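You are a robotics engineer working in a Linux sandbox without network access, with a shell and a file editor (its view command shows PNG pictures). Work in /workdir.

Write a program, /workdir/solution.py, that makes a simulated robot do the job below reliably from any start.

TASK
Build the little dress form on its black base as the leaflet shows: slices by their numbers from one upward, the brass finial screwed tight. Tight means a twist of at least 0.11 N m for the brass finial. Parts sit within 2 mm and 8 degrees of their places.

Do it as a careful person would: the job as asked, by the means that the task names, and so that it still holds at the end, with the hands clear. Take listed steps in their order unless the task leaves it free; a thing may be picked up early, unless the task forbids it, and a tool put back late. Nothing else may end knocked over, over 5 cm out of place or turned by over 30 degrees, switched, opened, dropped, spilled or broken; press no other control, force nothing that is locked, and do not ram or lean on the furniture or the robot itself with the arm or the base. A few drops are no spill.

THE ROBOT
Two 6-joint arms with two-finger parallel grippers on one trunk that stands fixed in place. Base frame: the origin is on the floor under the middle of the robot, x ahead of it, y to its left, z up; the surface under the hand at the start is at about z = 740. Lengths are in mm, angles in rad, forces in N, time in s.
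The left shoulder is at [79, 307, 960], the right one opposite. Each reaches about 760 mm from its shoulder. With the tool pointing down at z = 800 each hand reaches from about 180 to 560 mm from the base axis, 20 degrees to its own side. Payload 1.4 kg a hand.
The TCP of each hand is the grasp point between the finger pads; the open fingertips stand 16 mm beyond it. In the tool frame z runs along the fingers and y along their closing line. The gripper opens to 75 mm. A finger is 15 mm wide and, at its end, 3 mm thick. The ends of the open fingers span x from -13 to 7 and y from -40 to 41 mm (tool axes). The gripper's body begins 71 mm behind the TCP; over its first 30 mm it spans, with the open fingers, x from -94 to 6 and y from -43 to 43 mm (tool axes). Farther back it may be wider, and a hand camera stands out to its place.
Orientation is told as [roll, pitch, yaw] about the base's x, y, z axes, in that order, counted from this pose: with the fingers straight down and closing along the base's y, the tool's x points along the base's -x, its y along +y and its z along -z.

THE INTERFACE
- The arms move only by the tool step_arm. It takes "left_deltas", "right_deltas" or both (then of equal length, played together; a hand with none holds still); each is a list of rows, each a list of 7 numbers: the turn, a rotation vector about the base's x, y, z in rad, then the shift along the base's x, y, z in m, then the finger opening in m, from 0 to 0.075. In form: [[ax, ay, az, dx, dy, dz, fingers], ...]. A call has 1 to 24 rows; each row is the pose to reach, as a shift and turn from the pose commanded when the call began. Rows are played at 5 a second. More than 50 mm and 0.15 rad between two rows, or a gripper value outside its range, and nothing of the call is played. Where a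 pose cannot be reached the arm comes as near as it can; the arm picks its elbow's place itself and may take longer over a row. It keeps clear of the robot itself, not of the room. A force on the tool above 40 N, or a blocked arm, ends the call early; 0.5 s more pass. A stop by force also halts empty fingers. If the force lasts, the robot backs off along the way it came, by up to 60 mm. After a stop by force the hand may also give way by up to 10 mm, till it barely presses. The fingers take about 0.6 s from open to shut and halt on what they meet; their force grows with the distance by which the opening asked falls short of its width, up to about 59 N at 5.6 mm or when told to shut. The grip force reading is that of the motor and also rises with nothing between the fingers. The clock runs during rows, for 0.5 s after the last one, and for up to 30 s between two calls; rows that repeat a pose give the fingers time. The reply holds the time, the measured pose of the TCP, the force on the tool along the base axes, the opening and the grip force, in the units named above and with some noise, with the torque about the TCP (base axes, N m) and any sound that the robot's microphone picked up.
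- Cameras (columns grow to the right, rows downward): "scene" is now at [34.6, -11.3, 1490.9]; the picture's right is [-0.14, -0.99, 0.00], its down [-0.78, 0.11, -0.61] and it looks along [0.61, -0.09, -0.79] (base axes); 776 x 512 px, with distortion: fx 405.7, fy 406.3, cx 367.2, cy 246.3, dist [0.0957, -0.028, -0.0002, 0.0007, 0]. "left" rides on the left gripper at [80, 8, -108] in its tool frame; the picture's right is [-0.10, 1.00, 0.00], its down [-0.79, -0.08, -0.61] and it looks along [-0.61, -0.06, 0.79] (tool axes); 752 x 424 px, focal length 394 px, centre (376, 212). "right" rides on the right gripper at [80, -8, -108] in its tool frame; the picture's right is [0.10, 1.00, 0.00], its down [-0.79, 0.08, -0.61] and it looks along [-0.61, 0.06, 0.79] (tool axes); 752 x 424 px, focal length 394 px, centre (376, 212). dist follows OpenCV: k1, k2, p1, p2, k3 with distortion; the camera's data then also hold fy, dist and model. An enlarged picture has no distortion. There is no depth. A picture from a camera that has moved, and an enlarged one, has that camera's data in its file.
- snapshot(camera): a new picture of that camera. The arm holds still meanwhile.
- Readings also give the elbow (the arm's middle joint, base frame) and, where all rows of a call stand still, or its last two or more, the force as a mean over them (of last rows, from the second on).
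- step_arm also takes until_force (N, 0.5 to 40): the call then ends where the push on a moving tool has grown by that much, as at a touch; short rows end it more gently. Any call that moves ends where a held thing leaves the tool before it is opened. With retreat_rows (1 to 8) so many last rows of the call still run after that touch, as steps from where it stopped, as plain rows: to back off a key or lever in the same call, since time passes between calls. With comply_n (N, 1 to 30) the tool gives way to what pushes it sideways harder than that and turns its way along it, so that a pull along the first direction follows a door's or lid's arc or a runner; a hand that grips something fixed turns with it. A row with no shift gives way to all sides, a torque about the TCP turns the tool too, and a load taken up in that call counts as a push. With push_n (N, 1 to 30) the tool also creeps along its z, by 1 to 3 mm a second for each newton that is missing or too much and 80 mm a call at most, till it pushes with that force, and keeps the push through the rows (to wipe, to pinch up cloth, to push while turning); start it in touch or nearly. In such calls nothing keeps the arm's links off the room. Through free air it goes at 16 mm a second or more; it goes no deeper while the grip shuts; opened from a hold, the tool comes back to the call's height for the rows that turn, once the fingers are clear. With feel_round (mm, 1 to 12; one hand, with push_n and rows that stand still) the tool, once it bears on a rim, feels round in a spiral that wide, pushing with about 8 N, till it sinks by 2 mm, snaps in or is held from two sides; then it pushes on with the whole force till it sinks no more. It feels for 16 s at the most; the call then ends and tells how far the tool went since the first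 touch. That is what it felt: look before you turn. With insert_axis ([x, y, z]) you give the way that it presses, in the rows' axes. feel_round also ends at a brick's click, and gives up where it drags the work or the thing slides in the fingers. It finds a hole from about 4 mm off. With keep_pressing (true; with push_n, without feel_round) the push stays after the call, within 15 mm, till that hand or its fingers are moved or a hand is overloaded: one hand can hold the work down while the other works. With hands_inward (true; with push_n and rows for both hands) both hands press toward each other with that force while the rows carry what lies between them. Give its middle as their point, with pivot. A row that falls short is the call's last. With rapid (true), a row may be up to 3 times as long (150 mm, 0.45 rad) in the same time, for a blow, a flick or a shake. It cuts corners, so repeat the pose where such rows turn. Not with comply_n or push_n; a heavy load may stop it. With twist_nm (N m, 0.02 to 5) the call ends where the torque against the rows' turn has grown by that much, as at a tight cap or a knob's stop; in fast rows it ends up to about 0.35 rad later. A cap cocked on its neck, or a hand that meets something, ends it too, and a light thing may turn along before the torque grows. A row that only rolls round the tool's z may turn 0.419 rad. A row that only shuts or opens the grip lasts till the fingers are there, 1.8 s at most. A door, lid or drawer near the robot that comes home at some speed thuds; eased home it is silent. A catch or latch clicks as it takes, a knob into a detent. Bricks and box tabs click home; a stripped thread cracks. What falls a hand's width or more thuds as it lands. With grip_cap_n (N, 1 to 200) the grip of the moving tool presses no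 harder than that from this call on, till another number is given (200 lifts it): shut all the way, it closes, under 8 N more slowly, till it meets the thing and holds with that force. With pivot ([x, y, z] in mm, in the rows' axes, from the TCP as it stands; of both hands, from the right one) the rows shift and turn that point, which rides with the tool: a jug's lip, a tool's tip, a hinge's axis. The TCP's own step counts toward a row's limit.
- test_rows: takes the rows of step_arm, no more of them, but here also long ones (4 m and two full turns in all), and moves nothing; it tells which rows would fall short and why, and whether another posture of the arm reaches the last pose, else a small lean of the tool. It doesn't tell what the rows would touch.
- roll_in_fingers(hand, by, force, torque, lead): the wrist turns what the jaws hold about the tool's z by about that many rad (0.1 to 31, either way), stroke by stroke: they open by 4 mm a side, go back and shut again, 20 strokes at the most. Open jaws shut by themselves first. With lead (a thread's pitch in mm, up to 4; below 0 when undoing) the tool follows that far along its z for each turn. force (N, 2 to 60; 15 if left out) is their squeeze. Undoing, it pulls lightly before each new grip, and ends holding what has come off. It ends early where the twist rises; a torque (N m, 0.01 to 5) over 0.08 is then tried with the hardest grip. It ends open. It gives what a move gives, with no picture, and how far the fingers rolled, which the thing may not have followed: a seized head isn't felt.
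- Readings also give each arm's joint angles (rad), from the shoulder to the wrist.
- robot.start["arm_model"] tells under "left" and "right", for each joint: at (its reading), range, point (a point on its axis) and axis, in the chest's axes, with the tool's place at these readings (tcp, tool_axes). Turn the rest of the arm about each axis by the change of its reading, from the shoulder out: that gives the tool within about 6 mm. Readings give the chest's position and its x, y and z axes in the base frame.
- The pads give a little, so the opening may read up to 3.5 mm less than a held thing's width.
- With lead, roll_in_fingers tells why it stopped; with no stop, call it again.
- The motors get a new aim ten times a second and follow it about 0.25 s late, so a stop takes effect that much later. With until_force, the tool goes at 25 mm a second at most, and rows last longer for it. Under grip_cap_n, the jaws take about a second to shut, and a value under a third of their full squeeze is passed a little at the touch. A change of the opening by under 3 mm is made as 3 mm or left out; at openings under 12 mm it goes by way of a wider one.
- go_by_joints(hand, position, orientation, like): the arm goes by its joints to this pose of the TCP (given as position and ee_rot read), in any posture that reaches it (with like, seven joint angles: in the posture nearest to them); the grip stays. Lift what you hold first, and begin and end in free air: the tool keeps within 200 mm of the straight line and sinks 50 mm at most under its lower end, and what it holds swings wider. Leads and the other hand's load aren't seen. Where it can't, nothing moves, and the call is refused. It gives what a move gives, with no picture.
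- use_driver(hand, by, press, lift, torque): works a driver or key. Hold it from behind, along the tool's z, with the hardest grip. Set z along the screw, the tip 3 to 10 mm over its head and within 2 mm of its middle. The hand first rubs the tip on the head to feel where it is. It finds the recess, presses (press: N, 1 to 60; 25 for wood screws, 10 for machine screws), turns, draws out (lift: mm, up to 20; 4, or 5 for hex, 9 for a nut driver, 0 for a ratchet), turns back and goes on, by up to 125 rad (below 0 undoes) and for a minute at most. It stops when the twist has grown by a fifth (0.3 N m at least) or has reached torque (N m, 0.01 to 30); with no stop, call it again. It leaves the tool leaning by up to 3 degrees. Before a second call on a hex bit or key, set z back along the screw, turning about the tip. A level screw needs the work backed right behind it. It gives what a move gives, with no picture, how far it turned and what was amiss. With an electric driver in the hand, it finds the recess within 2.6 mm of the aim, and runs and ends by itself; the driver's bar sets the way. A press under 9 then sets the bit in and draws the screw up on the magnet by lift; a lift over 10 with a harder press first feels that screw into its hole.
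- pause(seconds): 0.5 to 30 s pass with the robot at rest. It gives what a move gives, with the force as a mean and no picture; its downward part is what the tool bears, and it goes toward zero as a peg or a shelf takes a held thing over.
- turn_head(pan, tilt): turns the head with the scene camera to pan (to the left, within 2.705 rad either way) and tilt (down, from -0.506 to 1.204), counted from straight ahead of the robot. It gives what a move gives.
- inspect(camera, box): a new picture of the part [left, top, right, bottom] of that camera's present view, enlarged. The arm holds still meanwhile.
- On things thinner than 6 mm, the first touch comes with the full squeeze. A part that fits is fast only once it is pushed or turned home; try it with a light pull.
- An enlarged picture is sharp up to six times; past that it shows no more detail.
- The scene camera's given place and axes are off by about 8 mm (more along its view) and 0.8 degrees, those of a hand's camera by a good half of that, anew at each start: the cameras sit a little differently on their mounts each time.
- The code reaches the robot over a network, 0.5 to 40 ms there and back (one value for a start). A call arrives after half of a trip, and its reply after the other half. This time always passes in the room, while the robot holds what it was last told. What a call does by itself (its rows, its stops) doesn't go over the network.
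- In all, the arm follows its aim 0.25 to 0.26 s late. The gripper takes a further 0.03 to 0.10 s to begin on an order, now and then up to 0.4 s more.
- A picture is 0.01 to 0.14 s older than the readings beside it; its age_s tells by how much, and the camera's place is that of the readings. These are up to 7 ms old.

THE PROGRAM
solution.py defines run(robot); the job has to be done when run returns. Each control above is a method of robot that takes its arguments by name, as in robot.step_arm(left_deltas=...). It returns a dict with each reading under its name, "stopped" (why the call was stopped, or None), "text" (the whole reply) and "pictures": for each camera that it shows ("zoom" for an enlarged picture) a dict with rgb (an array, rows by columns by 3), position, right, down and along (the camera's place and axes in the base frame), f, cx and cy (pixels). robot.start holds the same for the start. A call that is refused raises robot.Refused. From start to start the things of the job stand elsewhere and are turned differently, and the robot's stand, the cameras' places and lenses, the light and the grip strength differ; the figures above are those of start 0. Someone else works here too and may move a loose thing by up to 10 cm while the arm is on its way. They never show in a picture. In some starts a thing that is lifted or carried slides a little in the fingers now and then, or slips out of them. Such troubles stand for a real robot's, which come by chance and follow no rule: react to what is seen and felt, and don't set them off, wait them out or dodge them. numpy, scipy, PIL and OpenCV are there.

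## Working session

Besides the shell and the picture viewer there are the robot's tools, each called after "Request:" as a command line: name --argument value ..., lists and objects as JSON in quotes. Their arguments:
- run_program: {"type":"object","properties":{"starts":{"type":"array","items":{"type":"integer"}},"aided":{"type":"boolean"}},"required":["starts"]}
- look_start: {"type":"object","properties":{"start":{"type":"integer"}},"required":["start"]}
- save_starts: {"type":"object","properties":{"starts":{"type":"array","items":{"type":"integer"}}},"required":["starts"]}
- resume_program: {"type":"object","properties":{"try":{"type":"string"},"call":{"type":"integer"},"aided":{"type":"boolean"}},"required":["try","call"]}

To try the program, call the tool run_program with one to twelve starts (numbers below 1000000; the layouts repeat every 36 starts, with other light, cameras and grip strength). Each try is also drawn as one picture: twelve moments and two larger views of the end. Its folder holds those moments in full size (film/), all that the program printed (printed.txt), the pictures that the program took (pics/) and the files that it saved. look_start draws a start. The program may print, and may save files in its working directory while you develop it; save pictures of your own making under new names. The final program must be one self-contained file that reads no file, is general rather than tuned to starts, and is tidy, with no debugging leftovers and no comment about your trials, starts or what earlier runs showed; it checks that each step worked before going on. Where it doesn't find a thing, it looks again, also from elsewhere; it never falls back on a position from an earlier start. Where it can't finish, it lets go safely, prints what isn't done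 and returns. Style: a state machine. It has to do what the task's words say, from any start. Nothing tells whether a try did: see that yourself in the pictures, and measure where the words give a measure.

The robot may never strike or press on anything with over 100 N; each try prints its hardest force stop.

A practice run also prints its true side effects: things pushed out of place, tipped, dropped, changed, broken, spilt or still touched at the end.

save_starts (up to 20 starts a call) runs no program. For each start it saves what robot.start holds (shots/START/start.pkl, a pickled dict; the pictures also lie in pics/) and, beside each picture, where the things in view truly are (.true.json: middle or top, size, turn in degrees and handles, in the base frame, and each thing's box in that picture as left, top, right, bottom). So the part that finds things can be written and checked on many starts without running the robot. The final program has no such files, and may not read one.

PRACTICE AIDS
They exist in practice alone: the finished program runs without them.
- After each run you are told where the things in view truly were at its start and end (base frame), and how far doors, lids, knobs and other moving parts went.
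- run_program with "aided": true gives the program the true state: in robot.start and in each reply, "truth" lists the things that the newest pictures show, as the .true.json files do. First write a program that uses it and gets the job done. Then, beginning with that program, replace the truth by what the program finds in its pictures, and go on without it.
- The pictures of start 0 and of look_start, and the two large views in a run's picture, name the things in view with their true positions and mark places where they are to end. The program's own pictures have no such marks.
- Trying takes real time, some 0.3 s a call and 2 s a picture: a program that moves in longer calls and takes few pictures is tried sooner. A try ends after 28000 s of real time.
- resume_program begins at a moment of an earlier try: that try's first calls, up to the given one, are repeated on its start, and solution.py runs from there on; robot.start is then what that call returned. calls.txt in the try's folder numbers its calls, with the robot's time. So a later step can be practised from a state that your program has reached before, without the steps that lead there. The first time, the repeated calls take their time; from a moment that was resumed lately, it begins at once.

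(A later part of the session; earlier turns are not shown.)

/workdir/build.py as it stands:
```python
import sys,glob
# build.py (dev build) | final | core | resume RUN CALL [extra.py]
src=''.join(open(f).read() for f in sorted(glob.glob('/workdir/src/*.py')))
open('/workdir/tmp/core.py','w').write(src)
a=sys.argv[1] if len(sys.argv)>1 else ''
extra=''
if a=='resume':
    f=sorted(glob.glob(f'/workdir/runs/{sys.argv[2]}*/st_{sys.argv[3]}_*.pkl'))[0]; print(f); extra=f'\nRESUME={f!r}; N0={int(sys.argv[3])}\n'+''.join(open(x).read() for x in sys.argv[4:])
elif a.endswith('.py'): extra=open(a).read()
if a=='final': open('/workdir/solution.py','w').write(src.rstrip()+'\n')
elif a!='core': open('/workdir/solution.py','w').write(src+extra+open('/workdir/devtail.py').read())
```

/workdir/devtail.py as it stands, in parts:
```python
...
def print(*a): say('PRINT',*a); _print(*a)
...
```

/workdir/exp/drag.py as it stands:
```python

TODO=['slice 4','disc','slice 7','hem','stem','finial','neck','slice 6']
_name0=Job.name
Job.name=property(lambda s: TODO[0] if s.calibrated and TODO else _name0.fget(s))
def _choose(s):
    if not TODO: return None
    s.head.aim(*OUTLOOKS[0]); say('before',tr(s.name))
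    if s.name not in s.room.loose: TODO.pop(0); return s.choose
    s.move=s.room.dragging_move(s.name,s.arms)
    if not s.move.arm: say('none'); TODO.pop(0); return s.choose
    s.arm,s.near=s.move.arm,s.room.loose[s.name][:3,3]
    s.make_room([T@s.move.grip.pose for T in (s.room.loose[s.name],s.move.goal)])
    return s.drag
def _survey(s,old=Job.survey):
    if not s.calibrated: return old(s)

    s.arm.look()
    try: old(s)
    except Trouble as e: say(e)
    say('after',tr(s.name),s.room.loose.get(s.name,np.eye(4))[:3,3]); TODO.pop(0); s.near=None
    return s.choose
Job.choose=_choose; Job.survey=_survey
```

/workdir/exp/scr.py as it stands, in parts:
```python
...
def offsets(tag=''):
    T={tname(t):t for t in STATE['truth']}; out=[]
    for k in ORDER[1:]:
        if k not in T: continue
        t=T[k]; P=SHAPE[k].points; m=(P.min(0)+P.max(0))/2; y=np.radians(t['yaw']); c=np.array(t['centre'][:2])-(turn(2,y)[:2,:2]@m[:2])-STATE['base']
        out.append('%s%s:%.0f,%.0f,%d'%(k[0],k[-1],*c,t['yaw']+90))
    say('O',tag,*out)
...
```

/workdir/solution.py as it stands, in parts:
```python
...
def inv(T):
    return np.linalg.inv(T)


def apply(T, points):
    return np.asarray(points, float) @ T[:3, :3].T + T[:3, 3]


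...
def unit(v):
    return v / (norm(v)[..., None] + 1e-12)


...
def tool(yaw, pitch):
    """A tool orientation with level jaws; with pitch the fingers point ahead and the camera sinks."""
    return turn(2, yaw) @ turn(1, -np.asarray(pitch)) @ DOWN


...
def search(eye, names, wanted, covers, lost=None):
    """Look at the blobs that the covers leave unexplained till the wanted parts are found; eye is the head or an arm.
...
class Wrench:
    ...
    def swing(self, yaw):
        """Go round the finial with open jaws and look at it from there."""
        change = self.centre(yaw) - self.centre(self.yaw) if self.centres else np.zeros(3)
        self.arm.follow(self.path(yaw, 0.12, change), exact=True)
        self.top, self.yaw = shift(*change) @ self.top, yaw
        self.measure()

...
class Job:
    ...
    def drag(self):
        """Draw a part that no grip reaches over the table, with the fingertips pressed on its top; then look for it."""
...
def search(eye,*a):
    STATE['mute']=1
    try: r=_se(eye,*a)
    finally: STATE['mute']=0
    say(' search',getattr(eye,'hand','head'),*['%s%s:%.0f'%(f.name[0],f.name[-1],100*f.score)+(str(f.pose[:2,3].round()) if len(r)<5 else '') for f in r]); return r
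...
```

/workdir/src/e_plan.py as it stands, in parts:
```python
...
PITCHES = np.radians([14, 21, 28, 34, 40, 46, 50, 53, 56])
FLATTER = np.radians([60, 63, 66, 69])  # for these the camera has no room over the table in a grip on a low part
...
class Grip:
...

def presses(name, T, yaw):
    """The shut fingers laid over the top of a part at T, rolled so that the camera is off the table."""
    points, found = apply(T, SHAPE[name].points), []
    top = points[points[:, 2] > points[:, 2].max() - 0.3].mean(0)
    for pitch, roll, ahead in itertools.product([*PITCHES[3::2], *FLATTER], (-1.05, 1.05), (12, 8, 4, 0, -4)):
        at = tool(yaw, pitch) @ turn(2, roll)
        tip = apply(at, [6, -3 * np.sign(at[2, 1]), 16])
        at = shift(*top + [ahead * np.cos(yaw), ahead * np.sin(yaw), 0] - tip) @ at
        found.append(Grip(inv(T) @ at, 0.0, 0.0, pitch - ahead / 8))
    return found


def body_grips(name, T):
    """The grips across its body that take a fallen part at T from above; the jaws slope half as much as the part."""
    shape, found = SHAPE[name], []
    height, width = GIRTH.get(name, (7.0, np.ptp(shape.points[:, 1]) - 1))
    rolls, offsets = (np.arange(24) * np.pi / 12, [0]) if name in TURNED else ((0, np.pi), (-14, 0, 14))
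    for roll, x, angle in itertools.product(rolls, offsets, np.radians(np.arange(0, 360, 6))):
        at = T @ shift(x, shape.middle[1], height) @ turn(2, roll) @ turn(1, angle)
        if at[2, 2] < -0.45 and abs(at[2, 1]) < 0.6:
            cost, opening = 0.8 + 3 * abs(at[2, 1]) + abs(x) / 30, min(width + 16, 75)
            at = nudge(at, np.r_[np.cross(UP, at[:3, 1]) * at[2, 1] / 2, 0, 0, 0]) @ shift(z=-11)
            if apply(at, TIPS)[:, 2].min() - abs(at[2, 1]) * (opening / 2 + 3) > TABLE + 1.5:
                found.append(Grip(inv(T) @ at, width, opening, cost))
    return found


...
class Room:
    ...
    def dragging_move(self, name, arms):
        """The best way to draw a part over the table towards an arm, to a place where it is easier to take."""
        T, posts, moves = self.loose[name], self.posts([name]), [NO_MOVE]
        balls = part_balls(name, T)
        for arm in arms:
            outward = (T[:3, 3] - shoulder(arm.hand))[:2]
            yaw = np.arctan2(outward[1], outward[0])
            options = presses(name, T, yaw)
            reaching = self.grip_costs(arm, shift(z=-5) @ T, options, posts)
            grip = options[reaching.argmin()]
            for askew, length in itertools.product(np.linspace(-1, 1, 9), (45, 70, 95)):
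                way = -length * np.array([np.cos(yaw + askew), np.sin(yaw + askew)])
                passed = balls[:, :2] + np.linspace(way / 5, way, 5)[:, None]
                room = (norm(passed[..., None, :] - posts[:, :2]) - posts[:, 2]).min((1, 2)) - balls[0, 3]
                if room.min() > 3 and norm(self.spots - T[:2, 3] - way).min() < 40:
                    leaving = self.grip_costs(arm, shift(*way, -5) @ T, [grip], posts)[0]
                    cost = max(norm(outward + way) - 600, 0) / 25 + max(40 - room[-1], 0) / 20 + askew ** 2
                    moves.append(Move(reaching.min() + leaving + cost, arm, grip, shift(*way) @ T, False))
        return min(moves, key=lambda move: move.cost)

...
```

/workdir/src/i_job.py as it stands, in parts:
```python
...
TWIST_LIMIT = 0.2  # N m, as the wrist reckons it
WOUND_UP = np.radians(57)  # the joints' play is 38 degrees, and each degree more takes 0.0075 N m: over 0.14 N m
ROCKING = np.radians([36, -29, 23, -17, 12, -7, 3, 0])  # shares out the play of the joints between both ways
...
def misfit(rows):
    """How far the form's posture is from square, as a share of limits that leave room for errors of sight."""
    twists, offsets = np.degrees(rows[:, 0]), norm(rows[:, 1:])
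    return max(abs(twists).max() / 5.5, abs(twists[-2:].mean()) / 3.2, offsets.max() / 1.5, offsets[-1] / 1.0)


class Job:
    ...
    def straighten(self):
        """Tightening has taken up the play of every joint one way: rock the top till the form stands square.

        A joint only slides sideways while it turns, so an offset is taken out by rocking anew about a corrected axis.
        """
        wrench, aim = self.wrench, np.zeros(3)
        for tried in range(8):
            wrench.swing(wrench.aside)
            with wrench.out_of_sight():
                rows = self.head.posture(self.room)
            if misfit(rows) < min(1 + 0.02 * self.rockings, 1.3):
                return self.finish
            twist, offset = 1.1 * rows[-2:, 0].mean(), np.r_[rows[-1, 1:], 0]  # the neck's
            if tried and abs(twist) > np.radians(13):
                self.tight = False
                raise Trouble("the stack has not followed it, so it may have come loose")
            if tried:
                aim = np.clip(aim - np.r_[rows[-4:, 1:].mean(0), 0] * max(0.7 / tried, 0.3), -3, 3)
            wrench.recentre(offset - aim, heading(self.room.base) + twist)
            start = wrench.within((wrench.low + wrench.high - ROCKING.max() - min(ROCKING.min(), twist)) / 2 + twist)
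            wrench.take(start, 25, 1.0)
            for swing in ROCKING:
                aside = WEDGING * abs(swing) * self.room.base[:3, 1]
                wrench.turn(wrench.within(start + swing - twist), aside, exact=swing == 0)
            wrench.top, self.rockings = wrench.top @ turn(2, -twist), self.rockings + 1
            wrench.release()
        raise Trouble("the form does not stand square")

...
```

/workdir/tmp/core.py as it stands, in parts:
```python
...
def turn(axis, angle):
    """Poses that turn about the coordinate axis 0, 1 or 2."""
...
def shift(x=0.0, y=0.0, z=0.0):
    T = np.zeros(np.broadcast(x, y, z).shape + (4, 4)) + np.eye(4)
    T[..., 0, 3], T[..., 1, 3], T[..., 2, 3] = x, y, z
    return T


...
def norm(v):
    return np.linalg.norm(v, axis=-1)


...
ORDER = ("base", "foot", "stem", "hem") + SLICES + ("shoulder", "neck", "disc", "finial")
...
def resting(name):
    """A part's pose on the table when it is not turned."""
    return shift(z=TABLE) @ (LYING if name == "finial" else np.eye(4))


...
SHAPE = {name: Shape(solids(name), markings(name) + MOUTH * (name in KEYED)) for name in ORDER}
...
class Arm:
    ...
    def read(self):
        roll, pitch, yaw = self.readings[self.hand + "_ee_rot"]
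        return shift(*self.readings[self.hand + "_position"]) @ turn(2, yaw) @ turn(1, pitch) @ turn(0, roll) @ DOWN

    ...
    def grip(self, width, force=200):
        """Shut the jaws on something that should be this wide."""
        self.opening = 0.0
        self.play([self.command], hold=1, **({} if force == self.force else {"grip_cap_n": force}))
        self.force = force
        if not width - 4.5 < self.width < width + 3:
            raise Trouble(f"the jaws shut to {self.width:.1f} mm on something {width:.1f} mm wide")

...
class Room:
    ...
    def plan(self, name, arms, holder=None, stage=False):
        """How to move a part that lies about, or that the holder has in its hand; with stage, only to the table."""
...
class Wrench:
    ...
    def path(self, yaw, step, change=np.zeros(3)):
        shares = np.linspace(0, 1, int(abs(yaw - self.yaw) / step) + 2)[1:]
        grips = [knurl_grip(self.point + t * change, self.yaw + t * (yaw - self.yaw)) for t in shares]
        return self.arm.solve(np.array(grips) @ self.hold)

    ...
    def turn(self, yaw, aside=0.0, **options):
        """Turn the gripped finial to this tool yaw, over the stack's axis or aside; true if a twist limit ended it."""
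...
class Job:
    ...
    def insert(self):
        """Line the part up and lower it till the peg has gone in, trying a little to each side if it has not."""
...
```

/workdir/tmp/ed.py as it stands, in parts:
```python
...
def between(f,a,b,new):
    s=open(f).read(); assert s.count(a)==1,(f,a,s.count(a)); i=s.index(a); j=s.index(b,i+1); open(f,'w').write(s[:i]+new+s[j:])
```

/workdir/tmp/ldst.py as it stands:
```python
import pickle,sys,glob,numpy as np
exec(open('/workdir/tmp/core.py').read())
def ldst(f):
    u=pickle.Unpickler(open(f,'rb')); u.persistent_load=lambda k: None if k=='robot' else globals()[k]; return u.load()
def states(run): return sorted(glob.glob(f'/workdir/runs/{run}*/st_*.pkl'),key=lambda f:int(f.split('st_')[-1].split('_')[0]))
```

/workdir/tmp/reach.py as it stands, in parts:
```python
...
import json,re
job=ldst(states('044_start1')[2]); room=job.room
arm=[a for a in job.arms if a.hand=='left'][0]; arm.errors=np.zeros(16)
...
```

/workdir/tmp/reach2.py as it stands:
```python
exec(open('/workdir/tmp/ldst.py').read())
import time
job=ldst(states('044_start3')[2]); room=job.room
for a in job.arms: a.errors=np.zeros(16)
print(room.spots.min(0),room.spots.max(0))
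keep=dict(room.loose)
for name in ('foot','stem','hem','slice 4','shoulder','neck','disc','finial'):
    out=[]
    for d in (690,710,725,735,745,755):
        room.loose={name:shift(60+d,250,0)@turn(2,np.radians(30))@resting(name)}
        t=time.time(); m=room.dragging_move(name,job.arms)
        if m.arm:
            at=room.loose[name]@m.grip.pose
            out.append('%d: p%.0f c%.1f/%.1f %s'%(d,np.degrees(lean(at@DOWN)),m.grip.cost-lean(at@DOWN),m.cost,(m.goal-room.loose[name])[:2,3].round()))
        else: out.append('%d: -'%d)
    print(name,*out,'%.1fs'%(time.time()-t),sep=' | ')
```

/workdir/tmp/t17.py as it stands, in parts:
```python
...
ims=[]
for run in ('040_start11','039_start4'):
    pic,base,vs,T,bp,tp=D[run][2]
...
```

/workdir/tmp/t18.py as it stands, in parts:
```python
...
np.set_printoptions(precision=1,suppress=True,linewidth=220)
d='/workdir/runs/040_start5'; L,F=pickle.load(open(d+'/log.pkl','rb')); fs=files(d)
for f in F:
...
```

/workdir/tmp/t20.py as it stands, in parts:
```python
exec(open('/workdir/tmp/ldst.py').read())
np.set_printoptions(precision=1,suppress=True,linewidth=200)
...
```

```bash
cd /workdir; for s in 12 48 84 3; do echo == $s; sed -n '/== drag/,$p' runs/047_start$s/dev.txt | grep -E "== drag|after|PRINT| x |none|TEXT" | cut -d' ' -f2- | cut -c1-110 | paste - - ; done
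```

```text
== 12
== drag slice 4 left [85. 69.] False 2.3 tilt 0 [682. 255.]	after slice 4[708 251 753] y-166 t0 [692.2 251.6 740. ]
== drag disc left [-93.  60.] False 1.5 tilt 0 [628. 126.]	after disc[639 120 744] y-154 t0 [623.  120.1 740. ]
== drag slice 7 right [137.  34.] False -1.8 tilt 0 [ 588. -276.]	after slice 7[ 609 -274  753] y-67 t0 [ 594.  -272.9  740. ]
== drag hem left [-135.   34.] False -1.0 tilt 0 [415. 319.]	after hem[438 333 751] y-156 t0 [423.5 334.3 740. ]
== drag stem right [-172.   34.] False -1.0 tilt 0 [ 541. -161.]	after stem[ 556 -166  762] y-112 t0 [ 538.  -166.2  740. ]
== drag finial right [-106.   60.] False -1.8 tilt 90 [ 455. -352.]	after finial[ 456 -347  750] y-127 t90 [ 446.5 -354.2  750.9]
== drag neck left [10. 34.] False -1.4 tilt 0 [358. -91.]	 x sight 3 7
PRINT neck: the neck is not where it was last seen	== drag slice 6 left [88. 34.] False -0.8 tilt 0 [471. 258.]
after slice 6[504 276 753] y-26 t0 [489.8 277.8 740. ]	
== 48
== drag slice 4 left [86. 69.] False 3.5 tilt 0 [690. 256.]	after slice 4[698 256 753] y-167 t0 [689.9 257.1 740. ]
== drag disc left [-93.  60.] False 1.5 tilt 0 [635. 126.]	after disc[639 123 744] y-162 t0 [630.3 123.6 740. ]
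== drag slice 7 right [137.  34.] False -1.8 tilt 0 [ 593. -275.]	after slice 7[ 611 -275  753] y-69 t0 [ 601.1 -273.1  740. ]
== drag hem left [-135.   34.] False -1.1 tilt 0 [456. 361.]	after hem[466 358 751] y-151 t0 [459.1 360.7 740. ]
== drag stem right [-172.   34.] False -1.0 tilt 0 [ 547. -160.]	after stem[ 556 -165  762] y-111 t0 [ 543.3 -164.   740. ]
== drag finial right [-106.   59.] False -1.8 tilt 90 [ 460. -351.]	after finial[ 464 -348  750] y-121 t90 [ 460.3 -352.   750.9]
== drag neck left [10. 34.] False -1.8 tilt 0 [353. -94.]	after neck[ 348 -105  757] y72 t0 [342.4 -95.6 740. ]
== drag slice 6 left [88. 34.] False -1.0 tilt 0 [475. 270.]	after slice 6[489 274 753] y-24 t0 [481.8 277.2 740. ]
== 84
== drag slice 4 left [86. 69.] False 3.5 tilt 0 [690. 253.]	 x sight 11 14
PRINT slice 4: the slice 4 is not where it was last seen	== drag disc left [-93.  60.] False 1.5 tilt 0 [634. 123.]
after disc[644 110 744] y-158 t0 [633.8 108.6 740. ]	== drag slice 7 right [137.  34.] False -1.8 tilt 0 [ 591. -278.]
after slice 7[ 607 -275  753] y-67 t0 [ 593.8 -275.1  740. ]	== drag hem left [-135.   34.] False -1.1 tilt 0 [456. 359.]
after hem[463 363 751] y-155 t0 [456.2 364.  740. ]	== drag stem right [-172.   34.] False -1.1 tilt 0 [ 545. -162.]
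after stem[ 560 -166  762] y-109 t0 [ 544.9 -167.   740. ]	== drag finial right [-106.   59.] False -1.8 tilt 90 [ 457. -353.]
after finial[ 457 -350  750] y-125 t90 [ 450.  -357.4  750.9]	== drag neck left [10. 34.] False -1.8 tilt 0 [351. -96.]
after neck[ 359 -101  757] y73 t0 [344.6 -99.2 740. ]	== drag slice 6 left [88. 34.] False -1.4 tilt 0 [474. 268.]
after slice 6[491 274 753] y-22 t0 [482.9 275.3 740. ]	
== 3
== drag slice 4 left [-67.  34.] False -1.8 tilt 0 [612. 276.]	after slice 4[611 264 753] y132 t0 [615.4 268.3 740. ]
== drag disc left [-44.  34.] False -1.7 tilt 0 [408. 436.]	after disc[394 440 744] y112 t0 [396.9 443.1 740. ]
== drag slice 7 right [101.  46.] False -1.3 tilt 0 [ 661. -261.]	after slice 7[ 687 -279  753] y-16 t0 [ 694.2 -271.6  740. ]
== drag hem left [-129.   53.] False 0.9 tilt 0 [653.  70.]	 x sight 4 6
PRINT hem: the hem is not where it was last seen	== drag stem right [-78.  46.] False -1.4 tilt 0 [ 639. -175.]
after stem[ 633 -182  762] y157 t0 [ 637.9 -178.4  740. ]	== drag finial right [113. 100.] False -1.8 tilt 90 [ 393. -416.]
after finial[ 377 -431  750] y179 t90 [ 383.1 -416.3  750.9]	== drag neck right [56. 34.] False -0.7 tilt 0 [ 383. -327.]
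after neck[ 377 -340  757] y-81 t0 [ 383.3 -337.9  740. ]	== drag slice 6 left [-113.   34.] False -1.8 tilt 0 [466. 197.]
after slice 6[465 187 753] y164 t0 [468.7 188.7 740. ]	
```

```bash
cd /workdir && nproc && cat > tmp/dead.py <<'E'
exec(open('/workdir/tmp/ldst.py').read())
import time
from multiprocessing import Pool
RUNS=['044_start1','044_start2','044_start3','044_start7','047_start12','040_start5','040_start8','040_start9','039_start4','039_start10']
def one(seed):
    rng=np.random.default_rng(seed); run=RUNS[seed%len(RUNS)]
    try: job=ldst([f for f in states(run) if 'choose' in f][0])
    except Exception as e: return None
    room=job.room; k=rng.integers(1,len(ORDER)); name=ORDER[k]; room.built=k
    room.loose={n:T for n,T in room.loose.items() if ORDER.index(n)>=k}
    posts=room.posts([name]); front=room.spots[:,0].min()-25
    for _ in range(1000):
        p=np.array([rng.uniform(front,820),rng.uniform(-560,600)])
        d=min(np.hypot(p[0]-60,abs(p[1])-300),999)
        if d<748 and norm(room.spots-p).min()<45 and (norm(posts[:,:2]-p)-posts[:,2]).min()>SHAPE[name].radius+12: break
    room.loose[name]=shift(*p)@turn(2,rng.uniform(0,6.28))@resting(name)
    t=time.time()
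    try: m=room.plan(name,job.arms); kind='drag' if not m.grip.opening else 'direct' if m.final else 'stage'; c=m.cost
    except Trouble: kind,c='NONE',0
    return run,name,p.round(),round(d),kind,round(c,1),round(time.time()-t,1),seed
with Pool(4) as P: R=[r for r in P.map(one,range(600)) if r]
import collections
print(collections.Counter(r[4] for r in R),max(r[6] for r in R))
for r in R:
    if r[4]=='NONE' or (r[4]=='drag' and r[3]<660) or r[5]>12: print(*r)
E
time OMP_NUM_THREADS=1 python3 tmp/dead.py
```

```text
2
Counter({'direct': 339, 'stage': 212, 'drag': 48, 'NONE': 1}) 5.8
044_start3 shoulder [673. -27.] 671 NONE 0 0.3 22
044_start3 finial [639.  43.] 634 drag -1.0 1.1 52
040_start9 disc [ 664. -553.] 655 drag -0.3 4.6 287
039_start4 finial [587. 135.] 552 drag 0.1 1.0 368
039_start10 hem [ 750. -338.] 691 stage 13.9 1.0 409
047_start12 finial [614.  79.] 597 drag 0.2 1.0 414
040_start9 finial [ 636. -153.] 595 drag 6.5 1.1 427
044_start1 finial [670. 453.] 629 drag -1.4 1.0 550
044_start2 finial [570.  64.] 562 drag 2.3 1.0 571
real	1m26.863s
user	2m50.860s
sys	0m0.197s
```

```bash
cd /workdir && python3 - <<'E'
import sys
sys.path.insert(0,'tmp'); from ed import *
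sub('src/e_plan.py','''            options = presses(name, T, yaw)
''','''            options = [grip for askew in (0, -0.35, 0.35) for grip in presses(name, T, yaw + askew)]
''')
E
python3 build.py core; sed -i 's/range(600))/range(int(sys.argv[1]),int(sys.argv[2])))/' tmp/dead.py; python3 tmp/dead.py 22 23; python3 tmp/reach2.py | sed -n '5p;8p'; time OMP_NUM_THREADS=1 python3 tmp/dead.py 600 1600
```

```text
Counter({'drag': 1}) 0.3
slice 4 | 690: p53 c-1.5/-1.1 [-95.   7.] | 710: p60 c-1.5/-0.2 [-95.   7.] | 725: p63 c-1.5/0.5 [-95.   7.] | 735: p69 c-1.5/1.3 [-95.   6.] | 745: p69 c-1.5/2.5 [-95.   6.] | 755: p69 c0.0/5.7 [-95.   6.] | 0.1s
disc | 690: p53 c-1.5/0.3 [-95.   7.] | 710: p60 c-1.5/1.9 [-95.   7.] | 725: p66 c-1.5/3.2 [-95.   7.] | 735: p66 c-1.5/4.2 [-95.   6.] | 745: p66 c-0.5/6.9 [-95.   6.] | 755: p69 c0.5/17.5 [-95.   6.] | 0.1s
Counter({'direct': 562, 'stage': 361, 'drag': 75, 'NONE': 2}) 4.5
047_start12 hem [ 752. -380.] 697 stage 13.2 0.8 684
044_start7 slice 7 [ 710. -401.] 658 drag -1.4 0.5 793
040_start9 finial [ 620. -269.] 561 drag 5.3 1.2 797
044_start3 slice 7 [726. -30.] 719 NONE 0 0.4 1082
040_start9 finial [ 566. -213.] 514 NONE 0 1.2 1227
040_start9 finial [ 635. -288.] 575 drag 0.5 1.2 1237
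real	2m22.148s
user	4m39.092s
sys	0m0.198s
```

```bash
cd /workdir && python3 - <<'E'
import sys
sys.path.insert(0,'tmp'); from ed import *
sub('src/e_plan.py','''            options = [grip for askew in (0, -0.35, 0.35) for grip in presses(name, T, yaw + askew)]
''','''            options = presses(name, T, yaw)
''')
between('src/e_plan.py','def presses(','def body_grips','''def presses(name, T, bearing):
    """The shut fingers laid over the top of a part at T, rolled so that the camera is off the table."""
    points, found = apply(T, SHAPE[name].points), []
    top = points[points[:, 2] > points[:, 2].max() - 0.3].mean(0)
    for askew, pitch, roll in itertools.product((0, -0.35, 0.35), [*PITCHES[3::2], *FLATTER], (-1.05, 1.05)):
        at = tool(bearing + askew, pitch) @ turn(2, roll)
        at = shift(*top - apply(at, [6, -3 * np.sign(at[2, 1]), 16])) @ at
        found += [Grip(inv(T) @ shift(*ahead * unit(at[:2, 2])) @ at, 0.0, 0.0, pitch + 4 * abs(askew) - ahead / 8)
                  for ahead in (12, 8, 4, 0, -4)]
    return found


''')
E
python3 build.py core; python3 tmp/dead.py 22 23; python3 tmp/reach2.py | sed -n '5p;8p'; python3 build.py final; awk 'length>120' solution.py | wc -l; cp solution.py tmp/final_v2.py
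```

```text
Counter({'drag': 1}) 0.3
slice 4 | 690: p53 c-1.5/-1.1 [-95.   7.] | 710: p60 c-1.5/-0.2 [-95.   7.] | 725: p66 c-1.5/0.7 [-95.   7.] | 735: p69 c-1.5/1.7 [-95.   6.] | 745: p69 c-0.5/4.3 [-95.   6.] | 755: p69 c0.5/6.9 [-95.   6.] | 0.1s
disc | 690: p53 c-1.5/0.3 [-95.   7.] | 710: p60 c-1.5/1.9 [-95.   7.] | 725: p66 c-1.5/3.6 [-95.   7.] | 735: p66 c-1.0/5.5 [-95.   6.] | 745: p66 c0.5/8.7 [-95.   6.] | 755: p69 c1.9/20.3 [-95.   6.] | 0.0s
0
```

Request:
run_program --starts '[120,16,17,18]'

```text
start 120: the program ran to its end; ended at 1839 s after 1255 calls; force stops 0; side effects: none; picture: runs/048_start120/film.png
truly, at the start (base frame, mm): bun foot middle [405.0, 213.0, 754.0], turned -144.0 degrees; turned stem middle [605.0, -161.0, 762.0], turned -108.0 degrees; hem plate middle [504.0, 377.0, 751.0], turned -150.0 degrees; form slice middle [500.0, -240.0, 753.0], turned -121.0 degrees; form slice middle [421.0, 103.0, 753.0], turned -171.0 degrees; form slice middle [402.0, -233.0, 753.0], turned -89.0 degrees; form slice middle [793.0, 248.0, 753.0], turned -168.0 degrees; form slice middle [483.0, -130.0, 753.0], turned -50.0 degrees; form slice middle [526.0, 276.0, 753.0], turned -25.0 degrees; form slice middle [646.0, -263.0, 753.0], turned -68.0 degrees; form slice middle [542.0, 175.0, 753.0], turned -42.0 degrees; form slice middle [411.0, -9.0, 753.0], turned 113.0 degrees; shoulder piece middle [384.0, 403.0, 753.0], turned 32.0 degrees; form neck middle [392.0, -134.0, 757.0], turned 70.0 degrees; neck disc middle [724.0, 74.0, 744.0], turned -170.0 degrees; brass finial middle [508.0, -352.0, 750.0], turned -122.0 degrees
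truly, at the end (base frame, mm): bun foot middle [545.0, 10.0, 773.0], turned -90.0 degrees; turned stem middle [544.0, 10.0, 799.0], turned -90.0 degrees; hem plate middle [544.0, 10.0, 822.0], turned -90.0 degrees; form slice middle [545.0, 10.0, 838.0], turned -90.0 degrees; form slice middle [546.0, 10.0, 856.0], turned -90.0 degrees; form slice middle [545.0, 10.0, 874.0], turned -91.0 degrees; form slice middle [545.0, 11.0, 892.0], turned -91.0 degrees; form slice middle [544.0, 11.0, 910.0], turned -93.0 degrees; form slice middle [543.0, 11.0, 928.0], turned -91.0 degrees; form slice middle [540.0, 11.0, 946.0], turned -91.0 degrees; form slice middle [540.0, 11.0, 964.0], turned -89.0 degrees; form slice middle [542.0, 11.0, 982.0], turned -91.0 degrees; shoulder piece middle [545.0, 11.0, 1000.0], turned -91.0 degrees; form neck middle [544.0, 10.0, 1021.0], turned -91.0 degrees; neck disc middle [545.0, 10.0, 1027.0], turned 133.0 degrees; brass finial middle [544.0, 10.0, 1045.0], turned 135.0 degrees
finial: stopped in row 8 (right hand): the held thing left the tool; the commanded pose is now the measured one
Built, with the finial tight; the parts are within 1.1 mm and 3 degrees of their places.

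start 16: the program ran to its end; ended at 1675 s after 1252 calls; force stops 0; side effects: none; picture: runs/048_start16/film.png
truly, at the start (base frame, mm): bun foot middle [477.0, 177.0, 754.0], turned -98.0 degrees; turned stem middle [632.0, -253.0, 762.0], turned 11.0 degrees; hem plate middle [665.0, 69.0, 751.0], turned -88.0 degrees; form slice middle [479.0, -355.0, 753.0], turned 27.0 degrees; form slice middle [354.0, 68.0, 753.0], turned 60.0 degrees; form slice middle [351.0, -394.0, 753.0], turned -77.0 degrees; form slice middle [716.0, 220.0, 753.0], turned 9.0 degrees; form slice middle [540.0, -229.0, 753.0], turned -58.0 degrees; form slice middle [394.0, 203.0, 753.0], turned -75.0 degrees; form slice middle [597.0, -356.0, 753.0], turned 72.0 degrees; form slice middle [541.0, 50.0, 753.0], turned -140.0 degrees; form slice middle [377.0, -282.0, 754.0], turned -81.0 degrees; shoulder piece middle [370.0, 373.0, 753.0], turned -177.0 degrees; form neck middle [347.0, -518.0, 757.0], turned -134.0 degrees; neck disc middle [566.0, 377.0, 744.0], turned 107.0 degrees; brass finial middle [440.0, -485.0, 750.0], turned -132.0 degrees
truly, at the end (base frame, mm): bun foot middle [495.0, -90.0, 773.0], turned -91.0 degrees; turned stem middle [494.0, -90.0, 799.0], turned -91.0 degrees; hem plate middle [494.0, -90.0, 822.0], turned -91.0 degrees; form slice middle [496.0, -90.0, 838.0], turned -92.0 degrees; form slice middle [496.0, -90.0, 856.0], turned -91.0 degrees; form slice middle [497.0, -90.0, 874.0], turned -89.0 degrees; form slice middle [496.0, -90.0, 892.0], turned -90.0 degrees; form slice middle [494.0, -89.0, 910.0], turned -91.0 degrees; form slice middle [494.0, -90.0, 928.0], turned -91.0 degrees; form slice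 middle [491.0, -90.0, 946.0], turned -88.0 degrees; form slice middle [491.0, -90.0, 964.0], turned -89.0 degrees; form slice middle [493.0, -89.0, 982.0], turned -91.0 degrees; shoulder piece middle [496.0, -90.0, 1000.0], turned -90.0 degrees; form neck middle [495.0, -90.0, 1021.0], turned -90.0 degrees; neck disc middle [495.0, -90.0, 1027.0], turned 166.0 degrees; brass finial middle [495.0, -90.0, 1045.0], turned 138.0 degrees
slice 8: the slice 8 is not where it was last seen
neck: it does not go onto the peg
Built, with the finial tight; the parts are within 1.3 mm and 3 degrees of their places.

start 17: the program ran to its end; ended at 1335 s after 931 calls; force stops 0; side effects: none; picture: runs/048_start17/film.png
truly, at the start (base frame, mm): bun foot middle [502.0, 205.0, 754.0], turned -171.0 degrees; turned stem middle [546.0, -467.0, 762.0], turned 85.0 degrees; hem plate middle [621.0, -142.0, 751.0], turned -140.0 degrees; form slice middle [452.0, -388.0, 753.0], turned 79.0 degrees; form slice middle [297.0, 32.0, 753.0], turned -174.0 degrees; form slice middle [334.0, -351.0, 753.0], turned 122.0 degrees; form slice middle [612.0, 163.0, 753.0], turned -95.0 degrees; form slice middle [467.0, -254.0, 753.0], turned -98.0 degrees; form slice middle [403.0, 185.0, 753.0], turned 37.0 degrees; form slice middle [565.0, -282.0, 753.0], turned 32.0 degrees; form slice middle [484.0, 43.0, 753.0], turned 144.0 degrees; form slice middle [354.0, -234.0, 753.0], turned -88.0 degrees; shoulder piece middle [317.0, 191.0, 753.0], turned 95.0 degrees; form neck middle [313.0, -518.0, 757.0], turned -60.0 degrees; neck disc middle [317.0, 309.0, 744.0], turned -146.0 degrees; brass finial middle [366.0, -479.0, 750.0], turned 100.0 degrees
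truly, at the end (base frame, mm): bun foot middle [445.0, -90.0, 773.0], turned -90.0 degrees; turned stem middle [444.0, -90.0, 799.0], turned -90.0 degrees; hem plate middle [444.0, -90.0, 822.0], turned -90.0 degrees; form slice middle [446.0, -90.0, 838.0], turned -90.0 degrees; form slice middle [447.0, -90.0, 856.0], turned -89.0 degrees; form slice middle [447.0, -90.0, 874.0], turned -89.0 degrees; form slice middle [447.0, -90.0, 892.0], turned -92.0 degrees; form slice middle [445.0, -90.0, 910.0], turned -91.0 degrees; form slice middle [444.0, -90.0, 928.0], turned -90.0 degrees; form slice middle [442.0, -90.0, 946.0], turned -89.0 degrees; form slice middle [442.0, -90.0, 964.0], turned -89.0 degrees; form slice middle [444.0, -90.0, 982.0], turned -91.0 degrees; shoulder piece middle [447.0, -90.0, 1000.0], turned -90.0 degrees; form neck middle [445.0, -91.0, 1021.0], turned -90.0 degrees; neck disc middle [445.0, -91.0, 1027.0], turned -135.0 degrees; brass finial middle [445.0, -91.0, 1045.0], turned 143.0 degrees
Built, with the finial tight; the parts are within 0.7 mm and 2 degrees of their places.

start 18: the program ran to its end; ended at 1590 s after 1055 calls; force stops 0; side effects: none; picture: runs/048_start18/film.png
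truly, at the start (base frame, mm): bun foot middle [332.0, -159.0, 754.0], turned -76.0 degrees; turned stem middle [409.0, -440.0, 762.0], turned -19.0 degrees; hem plate middle [585.0, 68.0, 751.0], turned -93.0 degrees; form slice middle [423.0, -352.0, 753.0], turned 7.0 degrees; form slice middle [311.0, 29.0, 753.0], turned 163.0 degrees; form slice middle [323.0, -361.0, 753.0], turned -86.0 degrees; form slice middle [596.0, 260.0, 753.0], turned -144.0 degrees; form slice middle [442.0, -238.0, 753.0], turned -179.0 degrees; form slice middle [307.0, 191.0, 753.0], turned -106.0 degrees; form slice middle [547.0, -305.0, 753.0], turned 66.0 degrees; form slice middle [435.0, 55.0, 753.0], turned -114.0 degrees; form slice middle [316.0, -248.0, 753.0], turned 177.0 degrees; shoulder piece middle [425.0, 247.0, 753.0], turned 121.0 degrees; form neck middle [400.0, -505.0, 757.0], turned 32.0 degrees; neck disc middle [463.0, 344.0, 744.0], turned -135.0 degrees; brass finial middle [539.0, -495.0, 750.0], turned -93.0 degrees
truly, at the end (base frame, mm): bun foot middle [445.0, -90.0, 773.0], turned -91.0 degrees; turned stem middle [444.0, -90.0, 799.0], turned -91.0 degrees; hem plate middle [444.0, -90.0, 822.0], turned -90.0 degrees; form slice middle [446.0, -90.0, 838.0], turned -90.0 degrees; form slice middle [447.0, -91.0, 856.0], turned -89.0 degrees; form slice middle [447.0, -90.0, 874.0], turned -90.0 degrees; form slice middle [446.0, -90.0, 892.0], turned -90.0 degrees; form slice middle [444.0, -89.0, 910.0], turned -90.0 degrees; form slice middle [443.0, -89.0, 928.0], turned -88.0 degrees; form slice middle [441.0, -90.0, 946.0], turned -87.0 degrees; form slice middle [441.0, -90.0, 964.0], turned -87.0 degrees; form slice middle [443.0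, -89.0, 982.0], turned -89.0 degrees; shoulder piece middle [446.0, -89.0, 1000.0], turned -88.0 degrees; form neck middle [445.0, -89.0, 1021.0], turned -89.0 degrees; neck disc middle [444.0, -90.0, 1027.0], turned 132.0 degrees; brass finial middle [445.0, -89.0, 1045.0], turned 131.0 degrees
slice 2: the slice 2 is not where it was last seen
slice 3: stopped in row 9 (right hand): the held thing left the tool; the commanded pose is now the measured one
Built, with the finial tight; the parts are within 1.1 mm and 5 degrees of their places.
```

```bash
cd /workdir && python3 build.py core && python3 - <<'E'
exec(open('/workdir/tmp/core.py').read())
print({k:round(float(SHAPE[k].middle[1]),2) for k in ORDER[3:14]})
E
grep -h posture runs/044_start*/dev.txt runs/042_start*/dev.txt | sed 's/.*mis/mis/; s/ fl:.*//' | cut -c1-140
```

```text
{'hem': 0.0, 'slice 1': 1.42, 'slice 2': 1.92, 'slice 3': 1.92, 'slice 4': 1.26, 'slice 5': -0.35, 'slice 6': -0.89, 'slice 7': -3.93, 'slice 8': -3.29, 'slice 9': -1.83, 'shoulder': 1.31}
mis 10.87 tw [-16 -22 -27 -34 -36] w [1.3 1.6] t [2.1 2.2] s5:96,12,-23 s7:96,12,-28 s9:98,12,-33 nk:97,13,-32
mis 3.28 tw [2 3 2 3 5] w [-1.6 -0.8] t [-2.8 -1.6] s5:93,9,2 s7:93,9,2 s9:93,8,2 nk:92,9,4
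mis 0.81 tw [-2 -2 -1  0 -2] w [-0.4  0.4] t [-0.2 -0.8] s5:94,10,-3 s7:95,10,-2 s9:95,9,-2 nk:95,9,-3
mis 0.82 tw [-3 -2 -1  0 -2] w [-0.4  0.4] t [-0.1 -0.8] s5:94,10,-3 s7:95,10,-2 s9:95,9,-2 nk:95,9,-3
mis 11.51 tw [-17 -22 -28 -35 -38] w [1.2 0.8] t [1.8 0.8] s5:96,11,-23 s7:96,11,-29 s9:98,12,-34 nk:97,12,-36
mis 4.78 tw [-2 -3 -5 -5 -5] w [-1.4 -2.4] t [-1.5 -4.5] s5:93,8,-3 s7:94,8,-5 s9:94,7,-4 nk:94,7,-4
mis 1.10 tw [-3 -4 -2 -3 -4] w [-1.1  1.3] t [-0.3 -0.2] s5:94,11,-6 s7:94,11,-3 s9:94,11,-3 nk:95,11,-4
mis 3.14 tw [ -7 -10  -9 -10 -10] w [0.5 2. ] t [1.5 1. ] s5:95,12,-12 s7:96,12,-10 s9:96,13,-9 nk:97,12,-9
mis 1.44 tw [1 1 3 1 0] w [-0.5  2.1] t [0.5 0.2] s5:94,12,0 s7:95,11,2 s9:95,11,2 nk:95,12,1
mis 3.25 tw [ -9  -9 -11 -10 -11] w [-0.3  2.2] t [0.5 0.1] s5:95,12,-10 s7:95,12,-11 s9:95,12,-9 nk:95,11,-9
mis 0.74 tw [0 1 2 0 0] w [-0.6  0.9] t [ 0.2 -0.7] s5:94,12,1 s7:95,11,2 s9:95,11,2 nk:95,10,2
mis 0.79 tw [0 1 1 0 0] w [-0.6  1. ] t [ 0.3 -0.5] s5:94,12,1 s7:95,11,2 s9:95,11,2 nk:95,10,2
mis 11.31 tw [-17 -23 -29 -35 -37] w [1.  1.4] t [2.  1.9] s5:46,62,-23 s7:46,62,-29 s9:48,62,-35 nk:47,62,-38
mis 2.16 tw [3 3 5 2 3] w [-0.8  0.6] t [-1.1 -1.9] s5:44,60,2 s7:45,59,5 s9:44,59,3 nk:44,59,3
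mis 1.71 tw [ 3 -1  1  0 -2] w [0.6 0.9] t [ 1.7 -0.3] s5:46,61,-2 s7:46,60,0 s9:47,60,0 nk:47,60,-1
mis 1.14 tw [ 1  0 -2 -4 -4] w [-0.1  0.2] t [-0.2 -1.1] s5:45,60,0 s7:45,60,-2 s9:46,60,-2 nk:45,59,-1
mis 0.99 tw [ 4  0  3 -1  0] w [-0.6  1.3] t [-0.   0.2] s5:44,61,0 s7:45,60,3 s9:45,61,1 nk:45,61,1
mis 0.99 tw [ 4  0  3 -1  0] w [-0.6  1.4] t [-0.   0.3] s5:44,61,0 s7:45,60,3 s9:45,61,1 nk:45,61,1
mis 12.21 tw [-18 -24 -31 -37 -41] w [1.1 0.7] t [1.7 0.9] s5:96,11,-23 s7:96,12,-29 s9:98,12,-35 nk:97,12,-37
mis 2.94 tw [ 7  6 10  9 10] w [-0.1 -0.4] t [ 0.3 -0.1] s5:94,10,8 s7:95,10,11 s9:95,10,9 nk:95,10,10
mis 1.22 tw [3 2 2 1 0] w [-0.6  0.7] t [ 0.3 -1.2] s5:94,10,1 s7:94,10,2 s9:95,10,2 nk:95,9,2
mis 1.06 tw [5 2 3 3 3] w [0.2 0.1] t [ 0.9 -0.6] s5:95,10,2 s7:95,10,3 s9:96,9,2 nk:96,10,2
mis 1.74 tw [1 2 1 0 1] w [ 0.3 -0.6] t [ 0.9 -1.5] s5:95,10,3 s7:95,9,2 s9:96,9,1 nk:96,9,1
mis 1.01 tw [3 2 3 0 0] w [-0.4  0.5] t [ 0.9 -0.5] s5:94,10,2 s7:95,10,4 s9:96,10,1 nk:96,10,2
mis 0.96 tw [3 2 3 0 0] w [-0.5  0.5] t [ 0.8 -0.6] s5:94,10,2 s7:95,10,4 s9:96,10,1 nk:96,10,2
mis 11.26 tw [-18 -24 -29 -35 -37] w [1.1 1.6] t [2.9 2.3] s5:46,62,-23 s7:46,62,-29 s9:48,62,-34 nk:48,62,-39
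mis 2.81 tw [-1 -5 -4 -2 -3] w [-1.2 -2.3] t [ 0.  -2.8] s5:44,57,-3 s7:44,57,-3 s9:44,57,-2 nk:45,57,-3
mis 1.53 tw [-2 -7 -2 -5 -5] w [-1.3  0.1] t [ 0.3 -0.8] s5:43,60,-6 s7:44,59,-3 s9:44,59,-5 nk:45,59,-5
mis 1.02 tw [-1 -4  0  1  0] w [-1.5 -0.3] t [-0.5 -0.8] s5:43,59,-3 s7:43,59,-2 s9:43,58,0 nk:44,59,-1
mis 10.07 tw [-12 -18 -24 -31 -34] w [0.5 1.2] t [2.2 0.9] s5:45,60,-19 s7:46,60,-25 s9:47,61,-30 nk:47,61,-36
mis 2.51 tw [ 0 -4 -1 -3 -3] w [-1.5 -0.3] t [-0.7 -2.4] s5:43,58,-6 s7:43,58,-3 s9:43,57,-4 nk:44,57,-4
mis 2.29 tw [-1  0 -1  0 -2] w [-1.7 -0.9] t [-0.5 -2.2] s5:43,58,-1 s7:43,58,-2 s9:44,57,-1 nk:44,57,-1
mis 0.92 tw [ 3 -2  1 -1  0] w [-1.1 -0.1] t [0.9 0.2] s5:43,60,-1 s7:44,59,1 s9:45,60,-1 nk:45,60,-1
mis 10.37 tw [-15 -22 -27 -32 -34] w [0.5 0.7] t [2.6 1.3] s5:45,61,-20 s7:47,61,-26 s9:47,61,-32 nk:47,61,-34
mis 2.94 tw [-2 -6 -2 -4 -5] w [-0.7 -2.8] t [ 0.1 -2.9] s5:44,58,-5 s7:44,57,-3 s9:44,58,-5 nk:45,58,-4
mis 1.50 tw [ 2 -1  0  1 -2] w [-1.4  0.3] t [-0.5 -1.4] s5:43,59,-2 s7:43,59,-2 s9:44,58,0 nk:44,58,0
mis 1.09 tw [ 3 -1  0 -1 -2] w [-1.4  0.9] t [-0.5 -0.2] s5:43,60,-3 s7:44,59,-1 s9:44,60,0 nk:44,59,-1
mis 1.65 tw [ 3 -1  0 -1 -2] w [-0.6  1. ] t [ 1.5 -0.6] s5:44,60,-2 s7:45,59,-1 s9:45,59,-1 nk:46,59,-1
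mis 1.19 tw [ 2  0  1  0 -2] w [-1.3  1.2] t [ 0.4 -0.6] s5:43,60,-1 s7:44,59,-1 s9:45,59,0 nk:45,59,0
mis 1.10 tw [-1 -2  0 -1  0] w [-1.   0.8] t [0.6 0.9] s5:44,60,-1 s7:45,60,0 s9:45,60,-1 nk:45,61,0
mis 10.47 tw [-15 -21 -27 -32 -35] w [0.6 1.1] t [2.4 1.8] s5:45,61,-20 s7:47,61,-26 s9:47,62,-31 nk:47,62,-37
mis 2.69 tw [-2 -3 -1 -2 -2] w [-1.8 -1. ] t [-0.7 -2.6] s5:43,58,-5 s7:43,57,-3 s9:44,57,-4 nk:44,57,-3
mis 4.14 tw [-2 -4 -7 -7 -9] w [-1.9 -2.6] t [-1.5 -3.8] s5:43,57,-5 s7:43,56,-8 s9:43,57,-7 nk:43,57,-8
mis 1.54 tw [ 0  0  1  0 -1] w [-1.2  2. ] t [0.4 1.3] s5:43,61,-2 s7:44,61,0 s9:44,61,0 nk:45,61,0
mis 1.95 tw [ 1  1  3  0 -1] w [-1.7  2.4] t [0.3 0.8] s5:43,61,-1 s7:44,60,1 s9:44,61,0 nk:45,61,0
mis 1.57 tw [ 2 -2 -1 -2 -2] w [-0.5  0.2] t [ 1.5 -0.4] s5:44,60,-1 s7:45,60,0 s9:45,59,-2 nk:46,59,-1
mis 0.88 tw [ 0 -4 -1 -2 -2] w [-1.1  0.8] t [ 0.6 -0.1] s5:44,60,-3 s7:44,60,-1 s9:45,60,-2 nk:45,60,-2
mis 10.35 tw [-15 -21 -26 -32 -34] w [0.5 1.3] t [2.4 2.1] s5:45,61,-19 s7:47,61,-26 s9:47,62,-31 nk:47,62,-36
mis 3.54 tw [-3 -4 -3 -6 -5] w [-1.2 -2.6] t [ 0.3 -3.5] s5:43,57,-2 s7:44,57,-2 s9:44,57,-5 nk:45,56,-4
mis 1.33 tw [ 1 -1  2  0  1] w [-1.4 -0.9] t [-0.  -1.3] s5:43,60,1 s7:44,59,2 s9:44,59,0 nk:44,59,1
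mis 1.25 tw [ 1 -3 -1 -2 -2] w [-0.9  1.1] t [0.5 1.1] s5:44,61,-1 s7:44,61,-1 s9:44,61,-1 nk:45,61,0
mis 1.31 tw [ 0  0  2  0 -1] w [-1.5  1.3] t [-1.2 -0.1] s5:43,60,-1 s7:44,59,1 s9:44,60,0 nk:43,60,0
mis 0.91 tw [ 0 -2  0  1  1] w [-1.3 -0.3] t [ 0.2 -0.4] s5:43,59,-1 s7:44,59,-1 s9:44,59,0 nk:45,59,0
mis 0.93 tw [ 0 -2  0  1  1] w [-1.3 -0.4] t [ 0.3 -0.4] s5:43,59,-1 s7:44,59,-1 s9:44,59,0 nk:45,59,0
```

```bash
cd /workdir && for f in runs/044_start*/dev.txt runs/042_start*/dev.txt; do echo $f; grep -h posture $f | python3 -c "
import sys,re
print([ (int(m.group(2))-int(m.group(1)))%360 for l in sys.stdin for m in [re.search(r'nk:\d+,\d+,(-?\d+) fl:\d+,\d+,(-?\d+)',l)] if m])"; grep -h -E "crown|turn True" $f | cut -d' ' -f2- | tr '\n' ';' | cut -c1-250; echo; done
```

```text
runs/044_start1/dev.txt
[231, 231, 231, 231]
 turn True yaw 43 [-0.9, 0.0, -0.6] [-0.01, 0.0, 0.02]; crown 52 -58;

runs/044_start2/dev.txt
[169, 169, 169, 169, 169, 169, 169, 169]
 turn True yaw 8 [3.4, 2.7, 2.5] [-0.08, -0.01, 0.09]; x crown 26; turn True yaw 10 [3.0, 2.3, 2.9] [-0.07, 0.02, 0.11]; crown 34 -62;

runs/044_start3/dev.txt
[209, 208, 209, 209, 209, 209]
 turn True yaw 12 [4.8, 2.2, 3.7] [-0.12, 0.02, 0.12]; crown 49 -63;

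runs/044_start7/dev.txt
[221, 221, 221, 222, 222, 221, 221]
 turn True yaw 26 [2.0, 2.3, 1.2] [-0.08, 0.05, 0.07]; crown 45 -62;

runs/042_start11/dev.txt
[190, 190, 190, 190, 191, 190, 190, 191, 190, 190, 190, 190, 191, 190, 190, 191, 190, 191, 191, 191, 190, 191, 190, 191, 191, 190, 191, 191, 191]
```

```bash
cd /workdir && python3 - <<'E'
import sys
sys.path.insert(0,'tmp'); from ed import *
sub('src/i_job.py','offsets.max() / 1.5, offsets[-1] / 1.0)','offsets.max() / 1.15)')
sub('src/i_job.py','rows[-4:, 1:].mean(0), 0]','rows[4:, 1:].mean(0), 0]')
sub('src/i_job.py','        for tried in range(8):\n            wrench.swing(wrench.aside)','        for tried in range(16):\n            wrench.swing(wrench.aside)')
sub('src/i_job.py',"WOUND_UP = np.radians(57)  # the joints' play is 38 degrees, and each degree more takes 0.0075 N m: over 0.14 N m","WOUND_UP = np.radians(60)  # the joints' play is 38 degrees, and each degree more takes 0.0075 N m: over 0.16 N m")
E
python3 build.py final; awk 'length>120' solution.py | wc -l; cp solution.py tmp/final_v3.py; grep -n "def misfit" -A4 solution.py
```

```text
0
1741:def misfit(rows):
1742-    """How far the form's posture is from square, as a share of limits that leave room for errors of sight."""
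1743-    twists, offsets = np.degrees(rows[:, 0]), norm(rows[:, 1:])
1744-    return max(abs(twists).max() / 5.5, abs(twists[-2:].mean()) / 3.2, offsets.max() / 1.15)
1745-
```

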